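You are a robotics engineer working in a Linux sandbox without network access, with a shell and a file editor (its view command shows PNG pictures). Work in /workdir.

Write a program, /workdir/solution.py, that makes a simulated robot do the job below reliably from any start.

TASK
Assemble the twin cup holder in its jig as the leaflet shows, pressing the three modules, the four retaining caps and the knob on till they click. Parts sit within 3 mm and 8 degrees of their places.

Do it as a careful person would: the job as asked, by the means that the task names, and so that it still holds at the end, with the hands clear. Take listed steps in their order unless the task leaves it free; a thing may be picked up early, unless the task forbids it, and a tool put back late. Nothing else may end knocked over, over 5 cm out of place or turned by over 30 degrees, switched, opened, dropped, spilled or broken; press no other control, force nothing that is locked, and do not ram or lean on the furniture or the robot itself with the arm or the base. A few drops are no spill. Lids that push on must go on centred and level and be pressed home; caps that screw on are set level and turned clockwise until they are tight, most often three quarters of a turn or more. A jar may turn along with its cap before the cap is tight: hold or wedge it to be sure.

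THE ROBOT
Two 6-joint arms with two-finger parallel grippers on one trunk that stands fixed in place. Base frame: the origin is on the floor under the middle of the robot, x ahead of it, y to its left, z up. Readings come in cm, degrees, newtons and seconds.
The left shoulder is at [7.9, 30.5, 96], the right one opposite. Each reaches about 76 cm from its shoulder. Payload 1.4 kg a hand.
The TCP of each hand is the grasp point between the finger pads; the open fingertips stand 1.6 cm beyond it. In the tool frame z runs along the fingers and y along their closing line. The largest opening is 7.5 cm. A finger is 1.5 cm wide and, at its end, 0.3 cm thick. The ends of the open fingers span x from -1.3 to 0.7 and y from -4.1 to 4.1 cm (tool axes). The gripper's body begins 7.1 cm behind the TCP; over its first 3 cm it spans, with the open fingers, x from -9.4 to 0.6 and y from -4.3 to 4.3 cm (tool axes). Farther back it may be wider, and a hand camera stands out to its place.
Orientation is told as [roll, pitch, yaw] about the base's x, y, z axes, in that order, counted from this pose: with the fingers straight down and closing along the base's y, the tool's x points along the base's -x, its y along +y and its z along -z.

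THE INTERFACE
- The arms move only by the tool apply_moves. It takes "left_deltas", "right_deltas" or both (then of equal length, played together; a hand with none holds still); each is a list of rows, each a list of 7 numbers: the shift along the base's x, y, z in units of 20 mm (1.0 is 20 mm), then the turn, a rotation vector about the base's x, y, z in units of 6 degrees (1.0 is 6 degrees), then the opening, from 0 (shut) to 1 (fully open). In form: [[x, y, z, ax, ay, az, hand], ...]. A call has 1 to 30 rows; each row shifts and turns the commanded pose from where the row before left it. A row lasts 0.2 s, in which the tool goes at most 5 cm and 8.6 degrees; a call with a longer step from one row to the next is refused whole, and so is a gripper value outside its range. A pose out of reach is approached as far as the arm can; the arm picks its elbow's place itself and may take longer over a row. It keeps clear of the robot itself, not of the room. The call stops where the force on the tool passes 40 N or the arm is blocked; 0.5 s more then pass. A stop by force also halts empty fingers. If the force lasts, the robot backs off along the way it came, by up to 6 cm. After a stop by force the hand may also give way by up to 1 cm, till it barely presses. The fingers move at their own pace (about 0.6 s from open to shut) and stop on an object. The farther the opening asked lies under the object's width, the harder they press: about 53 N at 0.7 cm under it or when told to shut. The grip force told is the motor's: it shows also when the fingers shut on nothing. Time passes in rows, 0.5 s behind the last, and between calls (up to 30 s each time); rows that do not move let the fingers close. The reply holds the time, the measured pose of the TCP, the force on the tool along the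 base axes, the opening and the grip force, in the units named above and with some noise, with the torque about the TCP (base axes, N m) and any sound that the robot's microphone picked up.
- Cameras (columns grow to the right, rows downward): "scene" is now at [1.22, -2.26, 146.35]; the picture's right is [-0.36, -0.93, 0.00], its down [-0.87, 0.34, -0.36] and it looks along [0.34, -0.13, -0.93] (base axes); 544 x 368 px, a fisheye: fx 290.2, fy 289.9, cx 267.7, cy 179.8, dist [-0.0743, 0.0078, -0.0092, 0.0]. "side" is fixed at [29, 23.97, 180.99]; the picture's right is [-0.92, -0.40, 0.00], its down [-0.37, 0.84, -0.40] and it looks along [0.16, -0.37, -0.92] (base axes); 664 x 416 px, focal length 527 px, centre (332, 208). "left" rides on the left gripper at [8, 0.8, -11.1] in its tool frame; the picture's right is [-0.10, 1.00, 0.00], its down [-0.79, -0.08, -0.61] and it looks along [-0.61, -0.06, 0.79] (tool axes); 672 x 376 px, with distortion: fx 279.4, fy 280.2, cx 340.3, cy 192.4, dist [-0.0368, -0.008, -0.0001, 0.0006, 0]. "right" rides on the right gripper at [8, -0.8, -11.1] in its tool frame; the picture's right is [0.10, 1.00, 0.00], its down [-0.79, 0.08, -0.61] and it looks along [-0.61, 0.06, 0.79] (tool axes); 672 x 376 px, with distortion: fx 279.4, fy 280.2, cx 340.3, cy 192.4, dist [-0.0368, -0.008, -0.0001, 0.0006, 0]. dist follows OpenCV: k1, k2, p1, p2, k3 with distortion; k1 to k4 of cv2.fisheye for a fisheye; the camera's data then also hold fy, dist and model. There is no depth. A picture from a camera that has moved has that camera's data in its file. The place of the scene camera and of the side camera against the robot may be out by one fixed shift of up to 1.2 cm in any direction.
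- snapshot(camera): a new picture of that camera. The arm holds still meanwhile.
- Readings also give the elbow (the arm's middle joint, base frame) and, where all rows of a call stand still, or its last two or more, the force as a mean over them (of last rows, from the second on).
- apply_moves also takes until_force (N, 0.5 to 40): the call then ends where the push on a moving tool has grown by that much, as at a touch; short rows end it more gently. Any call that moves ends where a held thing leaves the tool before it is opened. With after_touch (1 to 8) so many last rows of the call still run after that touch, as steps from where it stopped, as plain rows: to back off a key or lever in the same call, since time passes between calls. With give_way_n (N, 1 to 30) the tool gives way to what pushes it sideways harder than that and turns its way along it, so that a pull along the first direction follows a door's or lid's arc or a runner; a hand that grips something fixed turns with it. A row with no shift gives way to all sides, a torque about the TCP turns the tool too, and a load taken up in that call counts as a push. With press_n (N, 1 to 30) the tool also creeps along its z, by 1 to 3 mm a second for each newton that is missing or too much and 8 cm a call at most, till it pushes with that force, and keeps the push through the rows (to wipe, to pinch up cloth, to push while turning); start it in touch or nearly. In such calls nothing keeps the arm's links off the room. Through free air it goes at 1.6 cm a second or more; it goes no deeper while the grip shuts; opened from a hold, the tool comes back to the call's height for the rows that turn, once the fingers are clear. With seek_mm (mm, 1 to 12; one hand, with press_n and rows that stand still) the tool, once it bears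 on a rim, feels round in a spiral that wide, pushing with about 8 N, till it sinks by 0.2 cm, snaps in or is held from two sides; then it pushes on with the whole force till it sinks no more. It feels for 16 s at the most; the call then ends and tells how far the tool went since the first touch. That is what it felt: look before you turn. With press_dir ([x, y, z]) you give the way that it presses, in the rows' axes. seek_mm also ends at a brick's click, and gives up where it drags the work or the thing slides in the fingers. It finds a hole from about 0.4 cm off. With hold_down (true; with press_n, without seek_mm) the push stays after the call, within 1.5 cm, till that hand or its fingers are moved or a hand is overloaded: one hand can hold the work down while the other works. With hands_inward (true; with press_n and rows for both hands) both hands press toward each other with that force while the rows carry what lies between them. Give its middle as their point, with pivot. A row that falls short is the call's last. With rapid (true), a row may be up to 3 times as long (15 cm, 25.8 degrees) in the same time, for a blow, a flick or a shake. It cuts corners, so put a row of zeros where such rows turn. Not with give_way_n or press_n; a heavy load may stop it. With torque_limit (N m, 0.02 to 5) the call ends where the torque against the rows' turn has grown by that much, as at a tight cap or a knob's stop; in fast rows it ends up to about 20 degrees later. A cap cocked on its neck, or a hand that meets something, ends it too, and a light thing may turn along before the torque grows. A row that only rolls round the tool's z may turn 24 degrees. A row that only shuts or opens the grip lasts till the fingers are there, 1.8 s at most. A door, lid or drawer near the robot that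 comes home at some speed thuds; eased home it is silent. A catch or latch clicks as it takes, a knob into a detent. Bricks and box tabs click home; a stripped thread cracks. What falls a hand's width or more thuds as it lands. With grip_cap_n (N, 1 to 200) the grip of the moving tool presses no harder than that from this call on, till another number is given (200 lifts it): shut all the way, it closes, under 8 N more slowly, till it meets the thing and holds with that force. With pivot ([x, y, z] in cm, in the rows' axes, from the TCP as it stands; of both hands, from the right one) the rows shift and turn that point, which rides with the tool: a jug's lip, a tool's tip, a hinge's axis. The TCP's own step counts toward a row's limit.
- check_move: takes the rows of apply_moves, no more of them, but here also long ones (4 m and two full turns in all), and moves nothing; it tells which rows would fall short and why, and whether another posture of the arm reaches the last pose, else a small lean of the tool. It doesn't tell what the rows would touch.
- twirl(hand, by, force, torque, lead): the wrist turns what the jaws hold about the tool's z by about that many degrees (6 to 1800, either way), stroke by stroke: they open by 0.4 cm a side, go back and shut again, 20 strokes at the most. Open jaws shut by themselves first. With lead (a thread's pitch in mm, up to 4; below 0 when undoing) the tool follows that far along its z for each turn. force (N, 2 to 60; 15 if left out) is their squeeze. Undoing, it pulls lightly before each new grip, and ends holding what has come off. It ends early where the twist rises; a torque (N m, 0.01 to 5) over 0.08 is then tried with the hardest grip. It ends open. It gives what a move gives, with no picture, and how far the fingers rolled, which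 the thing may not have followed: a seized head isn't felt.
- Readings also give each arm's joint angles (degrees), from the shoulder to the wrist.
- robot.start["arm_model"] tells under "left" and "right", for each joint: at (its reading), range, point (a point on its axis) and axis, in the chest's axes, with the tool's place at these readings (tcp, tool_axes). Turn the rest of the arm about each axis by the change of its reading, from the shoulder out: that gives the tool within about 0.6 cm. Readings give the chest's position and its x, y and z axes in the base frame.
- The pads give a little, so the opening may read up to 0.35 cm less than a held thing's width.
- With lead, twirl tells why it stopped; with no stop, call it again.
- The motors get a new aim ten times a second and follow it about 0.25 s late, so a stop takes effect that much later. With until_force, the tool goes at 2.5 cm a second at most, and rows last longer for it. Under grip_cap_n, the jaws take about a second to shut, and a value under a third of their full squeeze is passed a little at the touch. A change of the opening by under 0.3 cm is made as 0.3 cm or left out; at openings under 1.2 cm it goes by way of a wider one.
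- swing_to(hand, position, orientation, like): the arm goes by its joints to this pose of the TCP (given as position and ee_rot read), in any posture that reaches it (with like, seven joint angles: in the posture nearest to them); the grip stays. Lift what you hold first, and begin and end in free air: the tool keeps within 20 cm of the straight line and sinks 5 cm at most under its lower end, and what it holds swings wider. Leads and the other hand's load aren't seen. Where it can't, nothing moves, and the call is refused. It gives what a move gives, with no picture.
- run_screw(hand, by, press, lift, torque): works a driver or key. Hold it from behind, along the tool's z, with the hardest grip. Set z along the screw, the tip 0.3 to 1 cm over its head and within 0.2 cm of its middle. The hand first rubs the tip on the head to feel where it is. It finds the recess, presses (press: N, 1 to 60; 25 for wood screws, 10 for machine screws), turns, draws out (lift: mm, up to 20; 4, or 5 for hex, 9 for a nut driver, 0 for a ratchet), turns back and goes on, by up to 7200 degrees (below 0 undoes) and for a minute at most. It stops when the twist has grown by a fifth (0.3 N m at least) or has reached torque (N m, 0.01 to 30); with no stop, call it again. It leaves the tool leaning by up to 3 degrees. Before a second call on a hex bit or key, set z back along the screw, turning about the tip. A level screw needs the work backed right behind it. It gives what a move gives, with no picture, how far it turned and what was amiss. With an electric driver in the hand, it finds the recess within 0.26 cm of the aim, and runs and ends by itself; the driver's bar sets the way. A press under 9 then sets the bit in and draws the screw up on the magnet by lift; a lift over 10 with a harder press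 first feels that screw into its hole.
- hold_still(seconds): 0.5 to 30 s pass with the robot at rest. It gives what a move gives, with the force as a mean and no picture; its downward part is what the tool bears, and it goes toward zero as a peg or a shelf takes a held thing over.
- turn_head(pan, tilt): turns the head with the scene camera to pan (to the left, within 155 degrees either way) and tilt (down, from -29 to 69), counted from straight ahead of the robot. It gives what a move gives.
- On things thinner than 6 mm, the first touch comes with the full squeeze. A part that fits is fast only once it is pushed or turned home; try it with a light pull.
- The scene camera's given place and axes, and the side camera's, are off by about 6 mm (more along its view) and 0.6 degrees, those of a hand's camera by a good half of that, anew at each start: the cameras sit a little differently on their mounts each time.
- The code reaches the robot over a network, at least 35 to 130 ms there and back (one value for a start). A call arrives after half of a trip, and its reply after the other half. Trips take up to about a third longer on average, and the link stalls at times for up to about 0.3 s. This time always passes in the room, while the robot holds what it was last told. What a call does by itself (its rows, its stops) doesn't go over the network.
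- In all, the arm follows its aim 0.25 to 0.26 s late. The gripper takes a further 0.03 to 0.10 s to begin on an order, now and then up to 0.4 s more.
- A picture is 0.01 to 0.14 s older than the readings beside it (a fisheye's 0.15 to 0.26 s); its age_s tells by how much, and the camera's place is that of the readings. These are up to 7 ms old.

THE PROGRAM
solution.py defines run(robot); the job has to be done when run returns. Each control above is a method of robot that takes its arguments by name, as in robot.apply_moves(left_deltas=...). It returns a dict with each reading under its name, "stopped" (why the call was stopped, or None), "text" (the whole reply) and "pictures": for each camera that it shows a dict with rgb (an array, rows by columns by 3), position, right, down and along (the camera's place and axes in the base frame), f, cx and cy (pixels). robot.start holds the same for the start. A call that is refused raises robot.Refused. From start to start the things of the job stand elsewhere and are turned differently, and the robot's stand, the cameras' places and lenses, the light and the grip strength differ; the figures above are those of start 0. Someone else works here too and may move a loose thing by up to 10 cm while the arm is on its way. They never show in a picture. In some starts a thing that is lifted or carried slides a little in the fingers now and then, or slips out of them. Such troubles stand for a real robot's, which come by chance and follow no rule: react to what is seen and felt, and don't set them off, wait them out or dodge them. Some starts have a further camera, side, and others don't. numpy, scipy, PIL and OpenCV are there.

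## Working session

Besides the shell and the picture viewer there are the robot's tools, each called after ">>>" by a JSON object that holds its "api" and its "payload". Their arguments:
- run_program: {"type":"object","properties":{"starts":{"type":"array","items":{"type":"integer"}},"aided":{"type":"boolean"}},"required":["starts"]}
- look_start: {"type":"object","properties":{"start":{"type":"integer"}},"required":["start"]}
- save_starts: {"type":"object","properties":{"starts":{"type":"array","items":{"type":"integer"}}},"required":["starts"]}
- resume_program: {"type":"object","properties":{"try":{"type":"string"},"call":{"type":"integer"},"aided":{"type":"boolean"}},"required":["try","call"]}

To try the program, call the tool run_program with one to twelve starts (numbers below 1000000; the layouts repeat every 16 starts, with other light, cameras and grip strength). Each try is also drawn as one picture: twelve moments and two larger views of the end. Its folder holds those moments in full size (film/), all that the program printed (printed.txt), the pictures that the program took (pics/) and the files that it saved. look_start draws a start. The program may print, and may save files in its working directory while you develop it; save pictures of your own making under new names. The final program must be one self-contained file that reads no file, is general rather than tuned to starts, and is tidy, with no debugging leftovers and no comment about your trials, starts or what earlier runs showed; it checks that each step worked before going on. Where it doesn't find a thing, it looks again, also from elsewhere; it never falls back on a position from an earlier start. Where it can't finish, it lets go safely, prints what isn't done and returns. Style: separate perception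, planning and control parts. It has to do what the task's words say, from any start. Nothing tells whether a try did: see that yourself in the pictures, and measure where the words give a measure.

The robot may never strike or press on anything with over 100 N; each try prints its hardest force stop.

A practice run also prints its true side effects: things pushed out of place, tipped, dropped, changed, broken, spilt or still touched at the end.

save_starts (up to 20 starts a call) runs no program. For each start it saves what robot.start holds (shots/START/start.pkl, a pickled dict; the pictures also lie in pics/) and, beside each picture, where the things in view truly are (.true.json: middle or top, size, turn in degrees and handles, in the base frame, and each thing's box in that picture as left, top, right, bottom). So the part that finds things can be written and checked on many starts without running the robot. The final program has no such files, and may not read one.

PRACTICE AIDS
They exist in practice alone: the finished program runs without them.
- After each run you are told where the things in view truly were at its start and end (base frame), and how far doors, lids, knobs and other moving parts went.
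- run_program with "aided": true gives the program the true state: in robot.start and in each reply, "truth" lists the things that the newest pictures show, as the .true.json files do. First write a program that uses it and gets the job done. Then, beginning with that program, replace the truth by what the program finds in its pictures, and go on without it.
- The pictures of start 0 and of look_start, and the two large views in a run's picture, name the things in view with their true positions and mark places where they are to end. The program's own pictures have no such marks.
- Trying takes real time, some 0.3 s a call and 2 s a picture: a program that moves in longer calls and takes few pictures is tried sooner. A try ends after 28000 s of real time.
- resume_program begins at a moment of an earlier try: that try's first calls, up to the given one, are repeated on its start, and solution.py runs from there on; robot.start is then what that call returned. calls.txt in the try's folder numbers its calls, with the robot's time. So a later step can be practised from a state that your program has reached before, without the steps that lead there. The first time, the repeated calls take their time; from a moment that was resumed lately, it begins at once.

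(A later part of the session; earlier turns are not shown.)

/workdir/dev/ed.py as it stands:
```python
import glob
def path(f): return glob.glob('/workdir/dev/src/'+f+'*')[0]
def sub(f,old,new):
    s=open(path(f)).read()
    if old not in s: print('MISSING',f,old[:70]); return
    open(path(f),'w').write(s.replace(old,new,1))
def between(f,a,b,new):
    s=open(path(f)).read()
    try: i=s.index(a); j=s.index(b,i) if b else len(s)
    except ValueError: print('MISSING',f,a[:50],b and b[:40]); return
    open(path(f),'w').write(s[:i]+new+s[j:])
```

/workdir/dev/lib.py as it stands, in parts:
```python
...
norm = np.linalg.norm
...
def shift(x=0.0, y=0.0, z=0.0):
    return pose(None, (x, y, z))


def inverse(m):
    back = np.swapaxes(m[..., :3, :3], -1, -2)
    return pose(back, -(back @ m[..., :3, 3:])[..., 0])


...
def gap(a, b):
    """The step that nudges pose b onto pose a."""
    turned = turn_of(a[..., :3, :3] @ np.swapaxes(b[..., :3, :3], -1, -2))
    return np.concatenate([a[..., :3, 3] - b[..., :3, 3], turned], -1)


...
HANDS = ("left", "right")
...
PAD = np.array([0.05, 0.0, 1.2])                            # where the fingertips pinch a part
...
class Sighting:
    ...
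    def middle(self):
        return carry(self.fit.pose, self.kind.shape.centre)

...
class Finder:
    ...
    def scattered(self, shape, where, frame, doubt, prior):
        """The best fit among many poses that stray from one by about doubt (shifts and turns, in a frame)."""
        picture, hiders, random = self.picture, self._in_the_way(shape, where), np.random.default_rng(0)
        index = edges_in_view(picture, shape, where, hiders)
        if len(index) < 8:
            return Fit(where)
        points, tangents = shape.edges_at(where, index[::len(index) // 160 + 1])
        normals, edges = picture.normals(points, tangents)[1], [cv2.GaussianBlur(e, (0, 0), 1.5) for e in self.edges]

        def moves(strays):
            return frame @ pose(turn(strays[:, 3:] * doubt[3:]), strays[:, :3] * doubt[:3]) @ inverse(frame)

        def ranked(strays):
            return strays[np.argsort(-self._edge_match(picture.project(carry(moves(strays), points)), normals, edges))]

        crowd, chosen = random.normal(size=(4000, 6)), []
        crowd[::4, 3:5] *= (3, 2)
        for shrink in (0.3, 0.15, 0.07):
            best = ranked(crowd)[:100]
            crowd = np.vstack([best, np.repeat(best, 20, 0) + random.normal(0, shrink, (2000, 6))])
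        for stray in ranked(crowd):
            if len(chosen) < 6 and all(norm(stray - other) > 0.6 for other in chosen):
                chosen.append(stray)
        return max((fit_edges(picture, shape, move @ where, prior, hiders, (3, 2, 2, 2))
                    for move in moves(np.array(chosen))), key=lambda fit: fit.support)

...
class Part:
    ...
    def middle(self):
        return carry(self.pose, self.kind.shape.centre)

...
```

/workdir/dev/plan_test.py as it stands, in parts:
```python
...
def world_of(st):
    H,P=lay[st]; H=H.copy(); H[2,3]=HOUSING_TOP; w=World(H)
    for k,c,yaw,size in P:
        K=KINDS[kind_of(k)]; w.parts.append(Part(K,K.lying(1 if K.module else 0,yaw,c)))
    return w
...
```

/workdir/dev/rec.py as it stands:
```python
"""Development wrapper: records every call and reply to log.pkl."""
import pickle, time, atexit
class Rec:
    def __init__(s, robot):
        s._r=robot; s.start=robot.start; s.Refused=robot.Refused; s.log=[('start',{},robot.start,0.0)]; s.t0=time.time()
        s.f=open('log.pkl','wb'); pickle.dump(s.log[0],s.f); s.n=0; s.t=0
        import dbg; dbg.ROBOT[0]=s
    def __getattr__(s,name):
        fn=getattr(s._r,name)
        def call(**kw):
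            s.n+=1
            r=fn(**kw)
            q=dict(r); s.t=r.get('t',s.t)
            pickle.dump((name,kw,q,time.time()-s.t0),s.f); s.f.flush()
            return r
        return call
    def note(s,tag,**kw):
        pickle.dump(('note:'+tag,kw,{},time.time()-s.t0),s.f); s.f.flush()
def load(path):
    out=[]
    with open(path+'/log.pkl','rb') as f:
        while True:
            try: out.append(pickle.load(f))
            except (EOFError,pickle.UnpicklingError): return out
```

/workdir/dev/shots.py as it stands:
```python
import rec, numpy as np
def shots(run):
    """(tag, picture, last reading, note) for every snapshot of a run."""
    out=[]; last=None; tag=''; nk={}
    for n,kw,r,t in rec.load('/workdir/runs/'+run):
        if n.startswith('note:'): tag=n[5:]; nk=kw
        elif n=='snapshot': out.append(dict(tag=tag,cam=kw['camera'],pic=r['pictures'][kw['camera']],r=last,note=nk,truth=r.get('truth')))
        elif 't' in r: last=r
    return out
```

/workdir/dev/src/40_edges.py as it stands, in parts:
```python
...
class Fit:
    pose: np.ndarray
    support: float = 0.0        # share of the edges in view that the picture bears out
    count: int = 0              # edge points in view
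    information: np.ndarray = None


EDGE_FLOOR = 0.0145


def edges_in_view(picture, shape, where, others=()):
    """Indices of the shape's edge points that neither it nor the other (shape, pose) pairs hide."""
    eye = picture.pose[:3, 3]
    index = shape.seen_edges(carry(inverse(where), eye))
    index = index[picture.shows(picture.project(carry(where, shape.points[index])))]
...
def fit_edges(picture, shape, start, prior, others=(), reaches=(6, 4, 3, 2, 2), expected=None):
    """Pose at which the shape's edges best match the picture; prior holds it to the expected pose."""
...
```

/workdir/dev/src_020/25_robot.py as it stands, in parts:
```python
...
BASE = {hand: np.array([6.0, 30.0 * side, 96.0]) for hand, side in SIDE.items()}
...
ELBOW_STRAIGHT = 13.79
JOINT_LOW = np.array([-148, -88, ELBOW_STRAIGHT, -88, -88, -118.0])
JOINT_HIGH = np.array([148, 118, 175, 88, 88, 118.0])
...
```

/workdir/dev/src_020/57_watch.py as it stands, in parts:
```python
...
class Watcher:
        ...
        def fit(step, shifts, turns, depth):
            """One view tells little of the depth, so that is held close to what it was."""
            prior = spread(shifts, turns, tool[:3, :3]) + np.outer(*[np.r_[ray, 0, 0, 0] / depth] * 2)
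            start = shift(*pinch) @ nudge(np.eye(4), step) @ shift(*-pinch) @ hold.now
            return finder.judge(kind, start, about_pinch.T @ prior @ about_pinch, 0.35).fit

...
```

```bash
cd /workdir/dev; python - <<'E'
from ed import *
# --- held fits
sub('47_','''        return max((fit_edges(picture, shape, move @ where, prior, hiders, (3, 2, 2, 2))
                    for move in moves(np.array(chosen))), key=lambda fit: fit.support)''','''        return max((fit_edges(picture, shape, move @ where, prior, hiders, (3, 2, 2, 2))
                    for move in moves(np.array(chosen))), key=lambda fit: fit.merit(len(index)))''')
sub('57_','''    pose: np.ndarray
    width: float

    @property
    def now(self):''','''    pose: np.ndarray
    width: float

    def __post_init__(self):
        self.first = self.pose

    def allows(self, where):
        """Whether the part can have slid to that pose in the fingers."""
        slide = gap(where @ inverse(self.first) @ shift(*PAD), shift(*PAD))
        return norm(slide[:3]) < 2.0 and (norm(slide[3:]) < 15 or not self.part.kind.flat)

    @property
    def now(self):''')
E
grep -n "class Fit" -A16 src/40_edges.py; sed -n '/def fit_edges/,$p' src/40_edges.py; grep -n "held \|slipped" ../runs/021_start27/out.txt | head -20
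```

```text
122:class Fit:
123-    pose: np.ndarray
124-    support: float = 0.0        # share of the edges in view that the picture bears out
125-    count: int = 0              # edge points in view
126-    information: np.ndarray = None
127-
128-
129-EDGE_FLOOR = 0.0145
130-
131-
132-def edges_in_view(picture, shape, where, others=()):
133-    """Indices of the shape's edge points that neither it nor the other (shape, pose) pairs hide."""
134-    eye = picture.pose[:3, 3]
135-    index = shape.seen_edges(carry(inverse(where), eye))
136-    index = index[picture.shows(picture.project(carry(where, shape.points[index])))]
137-    for other, there in others:
138-        into = inverse(there)
def fit_edges(picture, shape, start, prior, others=(), reaches=(6, 4, 3, 2, 2), expected=None):
    """Pose at which the shape's edges best match the picture; prior holds it to the expected pose."""
    expected = start if expected is None else expected
    now, index = start, ()
    for count, reach in enumerate(reaches):
        if count in (0, 2):
            index = edges_in_view(picture, shape, now, others)
        if len(index) < 8:
            return Fit(start)
        points, tangents = shape.edges_at(now, index)
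        pixels, normals = picture.normals(points, tangents)
        offsets, strength = picture.find_edges(pixels, normals, reach)
        by_point = picture.slopes(points, normals)
        slopes = np.c_[by_point, np.cross(points - now[:3, 3], by_point) * DEG]
        trust = np.clip(strength / EDGE_FLOOR - 0.6, 0, 2) / 2 / (0.5 + 0.1 * reach) ** 2
        step, information = robust_step(slopes, offsets, trust, reach, prior, gap(now, expected))
        now = nudge(now, step)
    borne_out = (np.abs(offsets - slopes @ step) < 0.7) & (strength > EDGE_FLOOR)
    return Fit(now, borne_out.mean(), len(index), information)


83:106   slipped .35 .61
84:106   held #22 .61 445 [.27 -.33 -1.00 6.44 1.69 -.68]
86:110   slipped .30 .82
87:110   held #24 .82 95 [-.15 -.55 -.05 22.75 -.38 2.46]
```

```bash
cd /workdir/runs; awk '$1>=259' 021_start23/out.txt | grep -v "anchor\|trim" | cut -c1-150 | head -40; echo; awk '/FAR/{f=1} f' 021_start22/out.txt | grep -v "anchor\|trim" | cut -c1-170 | head -60
```

```text
259   placed #58 .47 .71 112 [-.05 -.01 -1.60 .65 -.76 -.37]
259 DONE charger
259 STATE 142 cpu 48.83 MB 327
259 plan grip finger right  lean 15 15 cost 1.94 place 2 1.00 pad [.00 .00 1.75]
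266   locate grip finger #59  .79 .35 .30 [-.35 .69 -.09 .49 .55 -1.60]
270  at [-.07 -.04 -.04 -.11 .24 .14]
271  grip 1.71 1.80
272   slipped .70 .49
272   held #60 .70 33 [-.07 .04 -.05 -.03 -.07 .02]
277   slipped .61 .49
277   held #62 .61 33 [-.05 .02 -.03 -.01 -.08 .01]
278   slipped .64 .51
278   held #64 .64 33 [.03 -.01 .02 .00 -.07 -.00]
281   held #66 .79 33 [.00 -.01 .01 -.01 -.08 .00]
284   held #68 .82 33 [-.00 -.00 .00 -.00 -.02 .00]
291  set [.26 .06 -.05 -.19 -.07 -.29]
294 SETBACK Setback("the housing can't be made out")
294 plan grip finger right  lean 15 15 cost 3.20 place 5 1.00 pad [.00 .00 1.75]
295   locate grip finger #69  .82 1.00 .30 [-.00 .02 -.13 .27 .17 .61]
300  at [-.21 -.16 -.14 -.27 .42 .07]
301  grip 1.71 1.80
303   held #70 .74 35 [-.08 .04 -.05 -.03 -.06 .03]
307   slipped .69 .67
307   held #72 .69 35 [-.01 .00 -.01 -.01 -.06 .00]
309   held #74 .80 35 [-.00 .00 .00 -.00 -.04 .00]
311   held #76 .97 35 [-.01 -.01 .00 -.01 -.10 .00]
314   held #78 .91 35 [-.01 -.00 .00 -.01 -.07 .01]
321  set [.12 -.00 -.01 -.00 -.39 -.02]
324 SETBACK Setback("the housing can't be made out")
324 plan grip finger right  lean 10 10 cost 3.25 place 2 .00 pad [-.25 .00 2.60]
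326   locate grip finger #79  .91 .45 .30 [-.02 -.03 .01 .38 .59 -.69]
330  at [-.10 -.07 -.01 -.06 .03 .10]
331  grip .72 .80
333   held #80 .71 66 [-.06 .05 -.04 -.05 -.05 .02]
338   slipped .68 .46
338   held #82 .68 66 [.00 -.01 .00 -.04 -.04 -.03]
340   slipped .67 .49
340   held #84 .67 66 [-.00 .00 .00 -.04 -.04 -.03]
345   held #86 .71 66 [.00 -.00 .00 -.00 -.01 -.00]
349   held #88 .80 60 [.03 -.01 .02 -.00 -.00 -.00]

69 FAR grip finger 75.22
69 plan grip finger left drag lean 75 75 cost 52.84 place None .00 pad [.81 -.40 6.87]
103   locate grip finger #20  .84 1.00 .11 [-.12 .30 -.69 1.11 -.60 2.28]
110  on False [-.16 .11 -.08 .11 .31 -.01]
112  dragged 1.00 [-1.93 -.15 .39 -.65 -.58 .18] [-9.00 .05 -.00]
113  dragged 1.00 [-3.87 -.44 .18 -.31 -.27 -.34] [-9.00 .05 -.00]
115  dragged 1.00 [-6.09 -.26 -.46 .04 .45 -.55] [-9.00 .05 -.00]
116  dragged 1.00 [-8.31 -.37 -.38 -.38 .44 -.61] [-9.00 .05 -.00]
118  dragged 1.00 [-9.19 -.06 -.35 -.18 .11 -.45] [-9.00 .05 -.00]
125   cand grip finger .72 .29 [-28.79 29.74 -5.02] False
127   cand grip finger .86 .44 [-28.87 29.48 -4.83] True
127   cand grip finger .64 .29 [-29.48 17.31 -4.55] False
127 FAR grip finger 75.69
127 plan grip finger left drag lean 75 75 cost 50.85 place None .00 pad [.42 -.38 6.87]
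134   locate grip finger #21  .79 1.00 .29 [-.29 .66 -.60 .67 -.45 1.52]
142  on False [-.06 .04 -.19 -.28 -.67 .12]
143  dragged 1.00 [-2.16 -.14 -.12 -.04 -.22 -.24] [-9.00 .06 -.00]
145  dragged 1.00 [-5.05 .17 -2.60 .20 3.26 .06] [-9.00 .06 -.00]
154   cand grip finger .71 .31 [-28.66 28.68 -5.32] False
154   cand grip finger .29 .10 [-31.43 13.23 -4.68] False
154 FAR grip finger 74.67
154 plan grip finger left drag lean 75 75 cost 57.86 place None .00 pad [5.64 -.34 .56]
159   locate grip finger #22  .77 1.00 .30 [-.04 .63 -.42 .21 .21 2.38]
165  on False [-.10 .12 -.18 .13 -.01 .08]
166  dragged 1.00 [-2.68 .24 -2.02 .05 1.98 .13] [-6.00 .07 -.00]
174   cand grip finger .64 .22 [-28.60 28.95 -5.21] False
174 STATE 90 cpu 34.22 MB 248
174 plan ring left  lean 45 45 cost 8.33 place None .00 pad [-2.86 -2.86 .75]
176   locate ring #23  .87 1.00 .30 [-.04 -.06 -.08 -.18 -.09 .00]
182  at [-.06 -.10 .08 .01 -.16 -.18]
183  grip .48 .60
185   slipped .66 .72
185   held #24 .66 397 [.11 -.08 -.18 -1.36 .18 1.36]
195  set [.04 .08 -.05 .52 .11 .33]
198 plan ring right  lean 15 15 cost 1.69 place 0 .00 pad [-3.91 1.05 .59]
206   locate ring #26 A .78 1.00 .30 [-.01 .07 .01 -.20 -.35 -.00]
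212  at [-.15 .06 -.06 -.25 .01 .27]
213  grip .46 .60
215   held #27 .80 340 [-.24 .04 -.02 .91 -.56 -.25]
220   held #29 .91 336 [.03 -.00 -.06 .02 .18 -.00]
222   held #31 .93 337 [.00 .00 -.01 .04 -.02 -.01]
234  hover [-1.00 -1.00] [-.31 -.27 .10]
235  touch [-.27 -.11 -.38]
237  bias 2.30 [.22 .24 -.41]
238  right [-.11 -.05 -.40]
240  sunk [-.13 -.07 -.44]
240   held #33 .87 335 [.00 -.01 -.02 .56 -.03 -.15]
240  seen [-.05 -.06 -.36]
240 ATTEMPT ring 0 tilt True
244   placed #35 .90 .90 393 [-.08 -.01 .01 .38 -.02 -.00]
244 DONE ring
244 STATE 134 cpu 35.80 MB 249
244 plan ring right  lean 45 45 cost 9.11 place None .00 pad [-2.02 3.51 .75]
250   locate ring #36  .07 1.00 .30 [1.25 .63 .41 .60 -1.05 -.00]
250 SETBACK Setback('a ring is not where it should be')
252   cand ring .78 1.00 [21.79 9.29 -5.68] False
252 plan ring right  lean 10 10 cost 2.71 place 1 .00 pad [-3.91 1.05 .55]
257   locate ring #37  .81 1.00 .30 [.08 .01 -.18 -.31 -.06 .00]
262  at [-.06 -.11 .12 .14 .02 -.07]
263  grip .53 .60
```

```bash
cd /workdir/dev; python vf.py 021_start22:20,21,22 5 1 440; python - <<'E'
from dv import *
L=rec.load('/workdir/runs/021_start22')
last=None
for n,kw,r,_ in L:
    if r.get('truth') and 60<r['t']<180:
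        T=[(t['name'] if 'name' in t else list(t)[0],t) for t in r['truth']] if isinstance(r['truth'],list) else list(r['truth'].items())
        for k,t in T:
            m=t.get('middle') or t.get('top')
            if 'finger' in k and m[0]>65: print(r['t'],k,{a:b for a,b in t.items() if a!='box'})
print(BASE, JOINT_LOW,JOINT_HIGH,ELBOW_STRAIGHT)
E
sed -n 1,146p src/25_robot.py
```

```text
# ======================================================================================
# Models: the robot
# ======================================================================================
# Joints are counted alike for both arms: azimuth, shoulder, elbow, wrist pitch, wrist side, roll.

HANDS = ("left", "right")
SIDE = {"left": 1, "right": -1}
BASE = {hand: np.array([6.0, 30.0 * side, 96.0]) for hand, side in SIDE.items()}
SHOULDER_OUT, UPPER_ARM, FOREARM, WRIST, HAND, TCP_OUT = 2.0, 26.4, 25.22, 7.4, 16.64, 4.39
ELBOW_STRAIGHT = 13.79
JOINT_LOW = np.array([-148, -88, ELBOW_STRAIGHT, -88, -88, -118.0])
JOINT_HIGH = np.array([148, 118, 175, 88, 88, 118.0])
STIFFNESS = np.array([80, 80, 80, 10, 10, 10.0]) * DEG      # N m per degree
FINGERS_DOWN = np.diag([-1.0, 1.0, -1.0])
MAX_OPENING = 7.5
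TIP = np.array([0.05, 0.0, 1.6])                            # middle of the fingertips, in the tool frame
TIP_EDGE = np.array([0.55, 0.0, 1.58])                      # their edge that touches first when the hand leans
PAD = np.array([0.05, 0.0, 1.2])                            # where the fingertips pinch a part


def links(hand, q):
    """Shoulder, elbow, pitch joint and wrist centre, the frame of the wrist link, and the tool's pose."""
    azimuth, shoulder, elbow, pitch, side, roll = np.moveaxis(np.asarray(q, float), -1, 0)
    plane = rot(2, azimuth)
    p1 = BASE[hand] + plane[..., 0] * SHOULDER_OUT
    p2 = p1 + (plane @ rot(1, shoulder))[..., 2] * UPPER_ARM
    p3 = p2 + (plane @ rot(1, shoulder + elbow - ELBOW_STRAIGHT))[..., 2] * FOREARM
    wrist = plane @ rot(1, shoulder + elbow + pitch - 180)
    p4 = p3 - wrist[..., 2] * WRIST
    palm = wrist @ rot(0, side) @ rot(2, roll)
    return (p1, p2, p3, p4), wrist, pose(palm @ FINGERS_DOWN, p4 + palm @ np.array([-TCP_OUT, 0, -HAND]))


def forward(hand, q):
    return links(hand, q)[2]


def backward(hand, tool, least_bend=None):
    """Joint angles for a tool pose or a stack of them.

    Out of reach they are NaN or, if the elbow's least bend is given, those that come nearest.
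    """
    palm = tool[..., :3, :3] @ FINGERS_DOWN
    centre = tool[..., :3, 3] - palm @ np.array([-TCP_OUT, 0, -HAND]) - BASE[hand]
    azimuth = np.arctan2(centre[..., 1], centre[..., 0]) / DEG
    rest = rot(2, -azimuth) @ palm
    side = np.arcsin(np.clip(-rest[..., 1, 2], -1, 1))
    lean = np.arctan2(rest[..., 0, 2], rest[..., 2, 2])
    roll = np.arctan2(rest[..., 1, 0], rest[..., 1, 1])
    out = np.hypot(centre[..., 0], centre[..., 1]) - SHOULDER_OUT + WRIST * np.sin(lean)
    up = centre[..., 2] + WRIST * np.cos(lean)
    with np.errstate(invalid="ignore"):
        bend = np.arccos((out ** 2 + up ** 2 - UPPER_ARM ** 2 - FOREARM ** 2) / (2 * UPPER_ARM * FOREARM))
    if least_bend is not None:
        bend = np.fmax(bend, least_bend * DEG)
    shoulder = np.arctan2(out, up) - np.arctan2(FOREARM * np.sin(bend), UPPER_ARM + FOREARM * np.cos(bend))
    elbow = bend + ELBOW_STRAIGHT * DEG
    return np.stack([azimuth * DEG, shoulder, elbow, lean + np.pi - shoulder - elbow, side, roll], -1) / DEG


def within_limits(q, margin=4.0):
    return np.clip(q, JOINT_LOW + margin, JOINT_HIGH - margin)


def joint_axes(hand, q):
    """A point on each joint's axis and its direction, the wrist link's frame, and the tool's pose."""
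    (p1, p2, p3, p4), wrist, tool = links(hand, q)
    across = wrist[..., 1]
    axes = np.stack([Z_AXIS + 0 * across, across, across, across, wrist[..., 0], -tool[..., :3, 2]], -2)
    return np.stack([BASE[hand] + 0 * p1, p1, p2, p3, p4, p4], -2), axes, wrist, tool


def torques_for(hand, q, force, point):
    """Joint torques (N m) with which the arm puts that force on a point."""
    points, axes, _, _ = joint_axes(hand, q)
    return (np.cross(point - points, force) * axes).sum(-1) / 100


def weight_torques(hand, q):
    """Rough torques (N m) of the arm's own weight about its joints."""
    points, axes, wrist, tool = joint_axes(hand, q)
    p1, p2, p3, p4 = (points[..., k, :] for k in range(1, 5))
    masses = ((1.47, (p1 + p2) / 2), (0.98, (p2 + p3) / 2), (0.47, p3 - 5.5 * wrist[..., 2]), (0.4, p4),
              (0.6, carry(tool, [-3.4, 0, -8.6])))
    total = np.zeros(np.shape(q))
    for last, (mass, centre) in enumerate(masses, 2):
        moment = np.cross(centre[..., None, :] - points, -9.81 * mass * Z_AXIS)
        total[..., :last] += (moment * axes).sum(-1)[..., :last] / 100
    return total


def camera_mount(hand):
    """Nominal pose of the hand's camera in the tool frame."""
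    angles = [90 + 7.08 * SIDE[hand], -37.56, 4.32 * SIDE[hand]]
    return pose(Rotation.from_euler("zyx", angles, degrees=True).as_matrix(), (8.0, 0.8 * SIDE[hand], -11.1))


def attitude(yaw, lean=0.0, sideways=0.0):
    """Tool axes with the fingers down, turned by yaw and leaning away from the hand's camera."""
    return rot(2, yaw) @ rot(1, -np.asarray(lean, float)) @ rot(0, sideways) @ FINGERS_DOWN


# Outlines of one finger in the tool frame, with the jaws shut: the outer edge of the face toward
# the camera, and the far edge of the gripping face.
FINGER_FRONT = np.array([(0.62, y, z) for y, z in ((0.31, 1.2), (0.49, 0.2), (0.65, -0.8), (0.96, -1.8),
                                                   (1.4, -2.8), (1.81, -3.8), (2.23, -4.8), (2.54, -5.8))])
FINGER_BACK = np.array([(-0.71, 0, 1.19), (-1.24, 0, 0.59), (-1.75, 0, 0.01), (-2.65, 0.07, -0.93),
                        (-3.41, 0.12, -1.78), (-4.05, 0.16, -2.49)])
FINGER_POINT = np.vstack([FINGER_FRONT[:3], FINGER_BACK[:4], [(x, y, 1.6) for x in (0.6, -0.5) for y in (0, 0.27)],
                          [(0.6, 0, -0.7)]])
FINGER_ROOT = np.vstack([FINGER_FRONT[2:], FINGER_BACK[3:],
                         [(0.6, 0, -0.7), (-5.6, 0.2, -3.0), (-5.6, 1.5, -7.0), (0.6, 0.2, -7.0), (0.6, 2.6, -6.7)]])


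def finger_cloud():
    """Points on one shut finger, from its tip to the gripper's body."""
    sections = [(1.6, -0.5, 0.3), (1.2, -0.75, 0.32), (0.7, -1.2, 0.4), (0.1, -1.75, 0.5), (-0.7, -2.6, 0.65),
                (-1.6, -3.8, 0.9), (-2.5, -5.2, 1.3), (-3.4, -7.7, 1.65)]
    points = []
    for z, back, thick in sections:
        points += [(0.62, 0, z), (back, 0, z)]
        points += [(x, thick, z) for x in np.linspace(0.62, back, 3 if z > -1 else 4)]
    return np.array(points)


FINGER_CLOUD = finger_cloud()
BODY_CLOUD = np.array([*itertools.product((-9.4, -6.0, -2.7, 0.6), (-4.3, -1.5, 1.5, 4.3), (-7.1,)),
                       *itertools.product((-9.4, 0.6), (-4.3, 4.3), (-10.0,)),
                       *itertools.product((-9.4,), (-2.0, 0.0, 2.0), (-3.6,)),
                       *((x, y, z) for x, z in ((7.2, -11.5), (8.8, -10.5), (10.0, -12.1)) for y in (-1.9, 0, 1.9)),
                       (4.0, 0.0, -11.0)])
WRIST_CLOUD = np.array([*itertools.product((-4.0, 10.0), (-3.0, 3.0), (-3.5, 3.5)), (0, -5, 7.4), (0, 5, 7.4)])


def on_both_fingers(points, opening):
    """The points of one shut finger, on either finger at that opening."""
    opened = points + np.multiply.outer(opening, Y_AXIS)[..., None, :] / 2
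    return np.stack([opened, opened * (1, -1, 1)], -3)


def finger_points(tools, openings):
    """Points on both fingers, for a tool pose and its opening or for stacks of them."""
    points = on_both_fingers(FINGER_CLOUD, openings)
    return carry(tools, points.reshape(*points.shape[:-3], 2 * len(FINGER_CLOUD), 3))

Traceback (most recent call last):
  File "<stdin>", line 5, in <module>
KeyError: 't'
```

View /tmp/a.png

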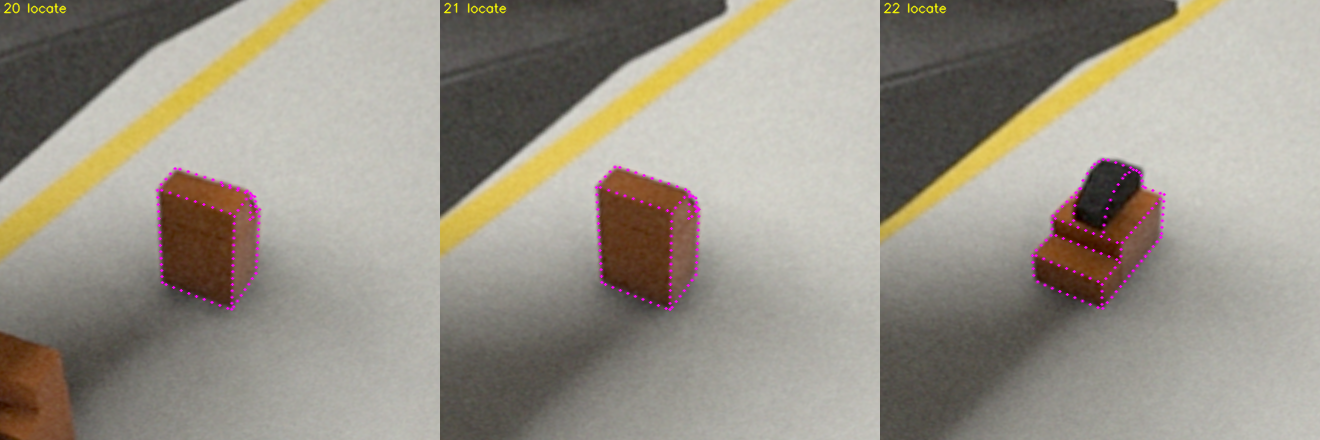

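```bash
cd /workdir/dev; cat plan_test.py | head -30; python - <<'E'
from dv import *
L=pickle.load(open('lay.pkl','rb'))
print(type(L), type(L[0]))
x=L[0]
print(x.keys() if isinstance(x,dict) else [type(a) for a in x])
E
```

```text
from dv import *
lay=pickle.load(open('lay.pkl','rb')); rng=np.random.default_rng(0)
def cals():
    out={}
    for h in HANDS:
        c=Calibration(h,Fit(camera_mount(h),1,1,np.eye(6))); c.values[9:15]=rng.normal(0,1,6)*[1,.6,.5,2.5,2,2]; out[h]=c
    return out
def world_of(st):
    H,P=lay[st]; H=H.copy(); H[2,3]=HOUSING_TOP; w=World(H)
    for k,c,yaw,size in P:
        K=KINDS[kind_of(k)]; w.parts.append(Part(K,K.lying(1 if K.module else 0,yaw,c)))
    return w
if __name__=='__main__':
  for st in map(int,sys.argv[1:]):
    w=world_of(st); C=cals(); t0=time.time(); line=[]
    for K in KINDS.values():
        while w.loose(K):
            p=min(w.loose(K),key=lambda p:norm(p.middle-w.housing[:3,3])); txt=''
            for n in range(6):
                m=plan_move(Space(w,C,p),w,p)
                if m.cost>=NEVER or n==5: txt+=f' FAIL({p.pose[0,3]:.0f},{p.pose[1,3]:.0f})'; p.place=w.free_places(K)[0]; p.pose=w.housing@K.places[p.place]; break
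                txt+=f' {"D"*(m.drag is not None)}{m.hand[0].upper()}{lean_of(p.pose@m.grasp):.0f}>{lean_of(m.goal@m.grasp):.0f}'+(f'[{m.cost:.0f}]' if n==0 else '')
                p.pose=m.goal
                if m.place is not None: p.place=m.place; txt+=f'^{m.release}' if m.release else ''; break
                p.pose=settled(K,m.goal)
            if txt.count('>')>1+K.module or 'FAIL' in txt or m.cost>10: line.append(K.name[:4]+txt)
    print(st,f'{time.time()-t0:.0f}s',' |'.join(line),flush=True)
<class 'dict'> <class 'tuple'>
[<class 'numpy.ndarray'>, <class 'list'>]
```

```bash
cd /workdir/dev; python - <<'E'
from plan_test import *
for st in range(16):
    w=world_of(st)
    d=sorted(((min(norm(p.middle[:2]-BASE[h][:2]) for h in HANDS),p.kind.name[:6]) for p in w.parts),reverse=True)
    print(st,np.round(w.housing[:2,3],0),' '.join(f'{n}:{x:.1f}' for x,n in d[:5]))
L=rec.load('/workdir/runs/021_start22')
for n,kw,r,_ in L:
    if r.get('truth') and 60<r.get('t',0)<180:
        T=r['truth']
        for t in (T if isinstance(T,list) else T.values()):
            s=str(t)
            m=t.get('middle') or t.get('top')
            if 'finger' in s and m[0]>64 and m[1]>8: print(r['t'],m,t.get('size'),end=' | ')
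        print()
E
```

```text
0 [ 51. -17.] grip f:70.5 grip f:67.2 bezel:62.3 ring:60.3 ring:59.8
1 [50. -7.] grip f:72.9 ring:65.0 bezel:64.4 grip f:63.6 ring:59.7
2 [50. -8.] bezel:68.4 grip f:64.7 ring:62.1 lamp:53.6 mat:50.8
3 [ 50. -14.] lamp:69.3 grip f:66.5 ring:65.1 knob:64.2 bezel:62.2
4 [50. -6.] grip f:69.4 ring:68.7 grip f:63.6 bezel:63.3 ring:61.1
5 [ 50. -13.] mat:74.5 grip f:66.3 bezel:65.4 ring:63.9 ring:63.2
6 [ 50. -13.] grip f:74.6 grip f:67.9 ring:62.5 ring:62.4 bezel:62.2
7 [ 51. -13.] grip f:69.4 ring:66.9 bezel:66.0 lamp:60.5 mat:55.4
8 [ 51. -13.] lamp:71.8 ring:66.2 bezel:63.4 ring:63.1 mat:54.7
9 [ 50. -14.] grip f:67.9 cap:67.4 bezel:64.1 grip f:63.7 ring:63.7
10 [ 50. -23.] ring:67.2 ring:66.7 bezel:63.1 grip f:62.9 cap:60.3
11 [ 51. -13.] grip f:69.5 ring:66.7 bezel:64.8 ring:61.9 grip f:57.7
12 [ 50. -12.] charge:71.3 ring:65.6 bezel:63.5 grip f:56.9 dimmer:55.1
13 [ 51. -14.] grip f:70.5 lamp:63.2 bezel:62.9 ring:56.0 grip f:53.2
14 [50. -7.] dimmer:68.4 bezel:66.6 ring:66.3 grip f:63.7 ring:56.6
15 [ 49. -12.] lamp:71.7 bezel:64.0 ring:62.5 dimmer:61.5 grip f:56.2Traceback (most recent call last):
  File "<stdin>", line 13, in <module>
TypeError: 'NoneType' object is not subscriptable
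```

```bash
cd /workdir/runs; for d in 019_* 020_* 021_*; do awk -v d=$d '/ plan .* drag /{print d, $0; f=1; next} f&&/ on |dragged/{sub(/ [-0-9.]+ [-0-9.]+ [-0-9.]+\].*/,"]"); printf "%s;", substr($0, index($0,$2))} f&&/ cand /{print ""; print "     ->", $0; f=0}' $d/out.txt; done | cut -c1-260
```

```text
019_start0 290 plan grip finger right drag lean 52 52 cost 32.16 place None .00 pad [2.48 3.17 6.07]
on [-.23 .07 -.22];dragged [-8.24 -2.34 .09];
     -> 313   cand grip finger .76 .35 [-14.26 12.58 -4.83] False
019_start10 1288 plan cap right drag lean 52 52 cost 33.69 place None .00 pad [1.06 -1.54 1.42]
on [-.44 -.06 -.40];dragged [-4.57 4.06 -.34];
     -> 1308   cand cap .75 1.00 [29.19 5.94 -5.48] False
019_start6 488 plan grip finger left drag lean 75 75 cost 36.27 place None .00 pad [1.61 -.49 6.71]
019_start6 496 plan grip finger left drag lean 75 75 cost 37.66 place None .00 pad [.82 -.44 6.87]
on [.03 .20 -.23];dragged [-9.95 .37 -2.80];
     -> 514   cand grip finger .63 .02 [-28.85 28.57 -5.11] False
019_start6 514 plan grip finger left drag lean 75 75 cost 38.54 place None .00 pad [5.64 -.26 .52]
on [.21 .02 -.17];dragged [-8.70 -.16 .04];
     -> 534   cand grip finger .71 .26 [-28.52 20.41 -5.26] False
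020_start17 341 plan grip finger left drag lean 65 65 cost 48.76 place None .00 pad [-1.19 -1.60 3.05]
on [-.28 .05 -.48];dragged [-8.25 4.04 -.38];
     -> 372   cand grip finger .37 .00 [-18.75 18.00 -5.17] False
020_start17 1298 plan bezel right drag lean 30 30 cost 18.77 place None .00 pad [8.57 -.19 .62]
on [-.05 -.21 -.07];dragged [-.49 -8.20 -.05];
     -> 1324   cand bezel .80 1.20 [7.50 15.86 -5.68] False
020_start18 1266 plan bezel right drag lean 45 45 cost 30.02 place None .00 pad [8.39 -.26 .67]
on [.12 -.15 -.13];dragged [.04 -8.13 -.16];
     -> 1297   cand bezel .85 1.72 [5.53 20.05 -5.61] False
020_start18 1326 plan bezel right drag lean 38 38 cost 27.50 place None .00 pad [8.47 -.24 .65]
on [.24 .19 -.15];dragged [.03 -4.96 -.08];
     -> 1354   cand bezel .85 1.68 [10.17 19.70 -5.53] False
020_start19 734 plan lamp right drag lean 58 58 cost 31.60 place None .00 pad [-.93 2.06 2.49]
on [-.28 .17 -.47];dragged [-8.86 -.67 -.33];
     -> 762   cand lamp .68 .64 [24.66 16.10 -5.62] False
020_start19 1129 plan bezel right drag lean 52 52 cost 32.33 place None .00 pad [-8.21 -.14 .75]
on [-.19 -.13 -.06];dragged [-.17 5.51 -.00];
     -> 1154   cand bezel .71 1.18 [-5.53 14.88 -5.75] False
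020_start20 1413 plan bezel right drag lean 23 23 cost 27.47 place None .00 pad [-8.46 .15 .58]

     -> 1423   cand bezel .81 1.54 [3.58 15.81 -5.71] False
020_start20 1423 plan bezel right drag lean 30 30 cost 27.81 place None .00 pad [-8.58 .18 .62]
on [-.16 -.13 -.12];dragged [-1.23 -6.43 -.04];
     -> 1448   cand bezel .84 1.58 [9.67 15.01 -5.74] False
020_start21 126 plan mat left drag lean 50 50 cost 47.48 place None .00 pad [1.78 .17 1.23]
on [-.24 .05 -.43];dragged [-8.54 1.89 -.17];
     -> 152   cand mat .76 1.00 [-30.34 19.93 -5.93] False
020_start21 152 plan mat left drag lean 50 50 cost 45.00 place None .00 pad [.17 .34 2.49]
on [-.40 -.07 -.68];dragged [-8.99 1.57 -.38];
     -> 174   cand mat .87 1.00 [-31.67 11.54 -5.42] False
020_start22 513 plan grip finger left drag lean 75 75 cost 37.52 place None .00 pad [.82 -.45 6.87]
on [.16 .04 -.17];dragged [-9.84 .24 -2.81];
     -> 538   cand grip finger .79 .29 [-29.57 27.32 -4.97] False
020_start22 538 plan grip finger left drag lean 75 75 cost 34.41 place None .00 pad [2.02 -.68 6.63]
on [.14 .03 -.04];dragged [-9.86 .11 -2.56];
     -> 566   cand grip finger .72 .33 [-29.18 25.03 -5.25] False
020_start22 566 plan grip finger left drag lean 65 65 cost 33.21 place None .00 pad [3.41 -.55 -.86]
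on [-.23 -.09 -.10];dragged [-8.95 -.10 -.05];
     -> 591   cand grip finger .76 .41 [-29.06 16.32 -5.25] False
020_start22 1263 plan bezel right drag lean 30 30 cost 18.46 place None .00 pad [8.55 -.19 .67]
on [-.24 .09 -.02];dragged [-.33 -4.64 .02];
     -> 1288   cand bezel .82 1.30 [5.57 15.06 -5.67] False
020_start27 1364 plan bezel right drag lean 37 37 cost 26.94 place None .00 pad [8.60 -.22 .65]
on [.62 .16 -.23];dragged [.75 -2.77 -.17];
     -> 1400   cand bezel .72 1.72 [2.56 18.02 -5.65] False
020_start27 1400 plan bezel right drag lean 37 37 cost 26.10 place None .00 pad [8.51 -.24 .50]
on [.62 .41 -.21];dragged [.64 -.01 -.15];
     -> 1428   cand bezel .74 1.76 [2.54 18.03 -5.64] False
020_start27 1428 plan bezel right drag lean 38 38 cost 26.12 place None .00 pad [8.51 -.24 .50]
on [.14 .06 -.17];dragged [.16 -.23 -.15];
     -> 1461   cand bezel .72 1.56 [2.54 18.02 -5.66] False
020_start27 1461 plan bezel right drag lean 38 38 cost 26.13 place None .00 pad [8.51 -.24 .50]
on [.50 .36 -.19];dragged [.53 -.17 -.13];
     -> 1495   cand bezel .73 1.64 [2.55 18.02 -5.66] False
020_start27 1495 plan bezel right drag lean 38 38 cost 26.13 place None .00 pad [8.51 -.24 .50]
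on [.35 .38 -.19];dragged [.38 -.12 -.13];
     -> 1530   cand bezel .70 1.60 [2.58 18.00 -5.64] False
020_start27 1530 plan bezel right drag lean 37 37 cost 26.13 place None .00 pad [8.51 -.24 .50]
on [.17 .27 -.22];dragged [.21 -.15 -.14];
     -> 1567   cand bezel .75 1.72 [2.54 18.03 -5.65] False
020_start27 1567 plan bezel right drag lean 38 38 cost 26.16 place None .00 pad [8.51 -.24 .50]
on [.14 .29 -.22];dragged [.18 -.21 -.16];
     -> 1604   cand bezel .74 1.72 [2.55 18.03 -5.66] False
020_start27 1604 plan bezel right drag lean 38 38 cost 26.16 place None .00 pad [8.51 -.24 .50]
on [.15 .04 -.16];dragged [.18 -.36 -.08];
     -> 1632   cand bezel .74 1.68 [2.60 17.99 -5.63] False
020_start27 1632 plan bezel right drag lean 38 38 cost 26.14 place None .00 pad [8.51 -.24 .50]
on [-.02 .34 -.21];dragged [.02 -.09 -.16];
     -> 1662   cand bezel .74 1.64 [2.57 17.99 -5.64] False
020_start27 1662 plan bezel right drag lean 38 38 cost 26.15 place None .00 pad [8.51 -.24 .50]
on [.01 .22 -.22];dragged [.08 -.20 -.15];
     -> 1699   cand bezel .75 1.64 [2.58 17.98 -5.65] False
020_start27 1699 plan bezel right drag lean 38 38 cost 26.16 place None .00 pad [8.51 -.24 .50]
on [.01 .46 -.20];dragged [.06 -.01 -.14];
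     -> 1724   cand bezel .73 1.56 [2.57 17.99 -5.67] False
020_start27 1724 plan bezel right drag lean 38 38 cost 26.17 place None .00 pad [8.51 -.24 .50]
on [-.40 .11 -.23];dragged [-.01 -2.20 -.09];
     -> 1760   cand bezel .71 1.60 [4.61 17.91 -5.68] False
021_start17 190 plan bezel right drag lean 30 30 cost 20.64 place None .00 pad [8.57 -.19 .62]
on True [.02 -.16 -.05];dragged 1.00 [.15 -1.90 .15];dragged 1.00 [.10 -3.63 .24];dragged 1.00 [-.10 -5.33 .23];dragged 1.00 [-.28 -7.02 .21];dragged 1.00 [-.52 -8.54 .21];
     -> 220   cand bezel .81 1.04 [7.91 15.46 -5.67] False
021_start18 233 plan bezel right drag lean 67 67 cost 34.34 place None .00 pad [7.50 5.99 6.81]

     -> 241   cand bezel .85 1.80 [-3.49 23.38 -5.62] False
021_start18 241 plan bezel left drag lean 52 52 cost 45.79 place None .00 pad [-3.23 -5.43 4.02]
on False [-.42 .39 -.68];dragged 1.00 [-1.73 1.20 .11];dragged 1.00 [-2.86 1.98 .14];dragged 1.00 [-3.94 2.81 .15];dragged 1.00 [-5.08 3.74 .18];dragged 1.00 [-6.32 4.54 .17];dragged 1.00 [-7.06 5.12 .17];
     -> 272   cand bezel .89 1.52 [-3.71 23.27 -5.59] False
021_start18 272 plan bezel left drag lean 50 50 cost 47.80 place None .00 pad [-6.84 -7.64 1.21]
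021_start18 276 plan bezel left drag lean 50 50 cost 47.81 place None .00 pad [-6.95 -7.60 1.21]
021_start18 278 plan bezel left drag lean 50 50 cost 47.88 place None .00 pad [-6.17 -6.79 2.55]
021_start18 280 plan bezel left drag lean 53 53 cost 48.21 place None .00 pad [-6.22 -6.85 2.59]
on False [-.57 .22 -1.13];dragged 1.00 [-1.56 1.35 .00];dragged 1.00 [-2.60 2.30 .03];dragged 1.00 [-3.48 3.41 .04];dragged 1.00 [-4.41 4.42 .04];dragged 1.00 [-5.44 5.50 .07];dragged 1.00 [-6.04 6.18 .04];
     -> 303   cand bezel .88 1.60 [-3.69 23.32 -5.61] False
021_start18 303 plan bezel left drag lean 70 70 cost 48.75 place None .00 pad [-7.42 -5.07 4.50]
on False [.20 -.17 .21];dragged 1.00 [-.48 1.72 .14];dragged 1.00 [-2.00 3.07 -.58];dragged 1.00 [-3.18 4.37 -.55];dragged 1.00 [-4.29 5.75 -.53];dragged 1.00 [-5.16 7.04 -.51];
     -> 330   cand bezel .87 1.64 [-3.60 23.39 -5.64] False
021_start18 330 plan bezel right drag lean 58 58 cost 49.19 place None .00 pad [6.62 -4.90 4.19]
on False [-.44 -.04 .08];dragged 1.00 [-1.69 -1.25 -.72];dragged 1.00 [-2.71 -2.78 -.72];dragged 1.00 [-3.77 -4.30 -.74];dragged 1.00 [-5.06 -5.90 -.75];dragged 1.00 [-5.86 -6.91 -.77];
     -> 357   cand bezel .84 1.80 [-3.27 23.39 -5.55] False
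021_start18 357 plan bezel left drag lean 70 70 cost 52.00 place None .00 pad [-7.34 -5.13 4.50]
on False [.11 .15 .12];dragged 1.00 [-1.18 2.00 -.59];dragged 1.00 [-2.44 3.43 -.55];dragged 1.00 [-3.48 4.84 -.54];dragged 1.00 [-4.60 6.26 -.53];dragged 1.00 [-5.15 7.14 -.49];
     -> 388   cand bezel .88 1.52 [-3.52 23.33 -5.62] False
021_start18 388 plan bezel left drag lean 57 57 cost 50.97 place None .00 pad [-9.25 -7.26 1.27]
on False [-.53 .34 -1.09];dragged 1.00 [-1.29 1.60 .05];dragged 1.00 [-2.04 2.81 .10];dragged 1.00 [-2.90 4.09 .10];dragged 1.00 [-3.73 5.43 .13];dragged 1.00 [-4.80 6.78 .11];dragged 1.00 [-4.85 6.98 .11];dragged 2.50 [-4.89 7.12 -.01];
     -> 414   cand bezel .89 1.44 [-3.52 23.33 -5.63] False
021_start18 414 plan bezel right drag lean 57 57 cost 53.08 place None .00 pad [6.62 -4.90 4.19]
on False [-.11 -.15 -.02];dragged 1.00 [-1.75 -1.22 -.67];dragged 1.00 [-2.81 -2.76 -.68];dragged 1.00 [-3.84 -4.24 -.69];dragged 1.00 [-5.12 -5.88 -.72];dragged 1.00 [-5.75 -6.78 -.72];
     -> 443   cand bezel .83 1.72 [-3.38 23.39 -5.58] False
021_start18 443 plan bezel left drag lean 75 75 cost 53.19 place None .00 pad [-7.29 -5.79 4.58]
on False [-.25 .19 -.54];dragged 1.00 [-1.20 1.58 .17];dragged 1.00 [-2.09 2.97 .19];dragged 1.00 [-2.98 4.44 .20];dragged 1.00 [-3.85 5.98 .22];dragged 1.00 [-4.80 7.31 .24];
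     -> 472   cand bezel .87 1.44 [-3.53 23.35 -5.64] False
021_start18 472 plan bezel left drag lean 50 50 cost 53.20 place None .00 pad [-3.15 -5.31 3.92]
on False [-.57 .21 -.74];dragged 1.00 [-1.65 1.10 .14];dragged 1.00 [-2.62 1.96 .16];dragged 1.00 [-3.65 2.72 .21];dragged 1.00 [-4.84 3.60 .24];dragged 1.00 [-5.91 4.46 .26];dragged 1.00 [-6.74 5.06 .26];dragged 1.00 [-6.76 5.15 .23];dragged 2.50 [-6.85 5.24 
     -> 501   cand bezel .89 1.48 [-3.54 23.31 -5.62] False
021_start18 501 plan bezel left drag lean 57 57 cost 54.97 place None .00 pad [-9.25 -7.25 1.27]
on False [-.64 .12 -1.11];dragged 1.00 [-1.36 1.39 .06];dragged 1.00 [-2.32 2.77 .07];dragged 1.00 [-3.14 4.03 .07];dragged 1.00 [-4.09 5.35 .07];dragged 1.00 [-4.74 6.78 .10];dragged 1.00 [-4.81 6.99 .06];dragged 2.50 [-4.88 7.21 .03];
     -> 528   cand bezel .87 1.68 [-3.57 23.31 -5.60] False
021_start18 528 plan bezel left drag lean 65 65 cost 55.85 place None .00 pad [-7.81 -5.39 2.59]
on False [.18 -.10 .15];dragged 1.00 [-.65 1.85 .19];dragged 1.00 [-2.30 3.26 -.55];dragged 1.00 [-3.47 4.82 -.52];dragged 1.00 [-4.56 6.36 -.53];dragged 1.00 [-5.22 7.21 -.50];
     -> 554   cand bezel .87 1.40 [-3.47 23.38 -5.62] False
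021_start18 554 plan bezel right drag lean 58 58 cost 57.15 place None .00 pad [6.60 -4.91 4.19]
on False [-.28 -.12 -.01];dragged 1.00 [-1.77 -1.13 -.68];dragged 1.00 [-2.82 -2.60 -.71];dragged 1.00 [-3.91 -4.06 -.71];dragged 1.00 [-4.88 -5.56 -.75];dragged 1.00 [-5.88 -6.70 -.72];021_start21 121 plan mat left drag lean 50 50 cost 47.06 place None .00 pa
021_start21 129 plan mat left drag lean 72 72 cost 48.44 place None .00 pad [.51 -.12 4.64]
on False [-.18 .34 -.23];dragged 1.00 [-2.01 .37 .07];dragged 1.00 [-3.66 .38 .16];dragged 1.00 [-5.34 .43 .23];dragged 1.00 [-7.15 .39 .15];dragged 1.00 [-8.81 .32 .20];
     -> 154   cand mat .79 1.00 [-28.67 24.97 -5.94] False
021_start21 154 plan mat left drag lean 53 53 cost 25.40 place None .00 pad [.32 .05 1.38]
on False [-.18 .20 -.54];dragged 1.00 [-1.65 -.60 -.28];dragged 1.00 [-3.09 -1.01 -.16];dragged 1.00 [-4.57 -1.59 -.09];dragged 1.00 [-5.93 -2.18 -.02];dragged 1.00 [-7.10 -2.64 .06];dragged 1.00 [-7.84 -3.00 .11];dragged 1.00 [-7.91 -3.04 -.01];dragged 2.50 [
     -> 187   cand mat .91 1.00 [-26.45 18.75 -5.80] False
021_start22 69 plan grip finger left drag lean 75 75 cost 52.84 place None .00 pad [.81 -.40 6.87]
on False [-.16 .11 -.08];dragged 1.00 [-1.93 -.15 .39];dragged 1.00 [-3.87 -.44 .18];dragged 1.00 [-6.09 -.26 -.46];dragged 1.00 [-8.31 -.37 -.38];dragged 1.00 [-9.19 -.06 -.35];
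     -> 125   cand grip finger .72 .29 [-28.79 29.74 -5.02] False
021_start22 127 plan grip finger left drag lean 75 75 cost 50.85 place None .00 pad [.42 -.38 6.87]
on False [-.06 .04 -.19];dragged 1.00 [-2.16 -.14 -.12];dragged 1.00 [-5.05 .17 -2.60];
     -> 154   cand grip finger .71 .31 [-28.66 28.68 -5.32] False
021_start22 154 plan grip finger left drag lean 75 75 cost 57.86 place None .00 pad [5.64 -.34 .56]
on False [-.10 .12 -.18];dragged 1.00 [-2.68 .24 -2.02];
     -> 174   cand grip finger .64 .22 [-28.60 28.95 -5.21] False
```

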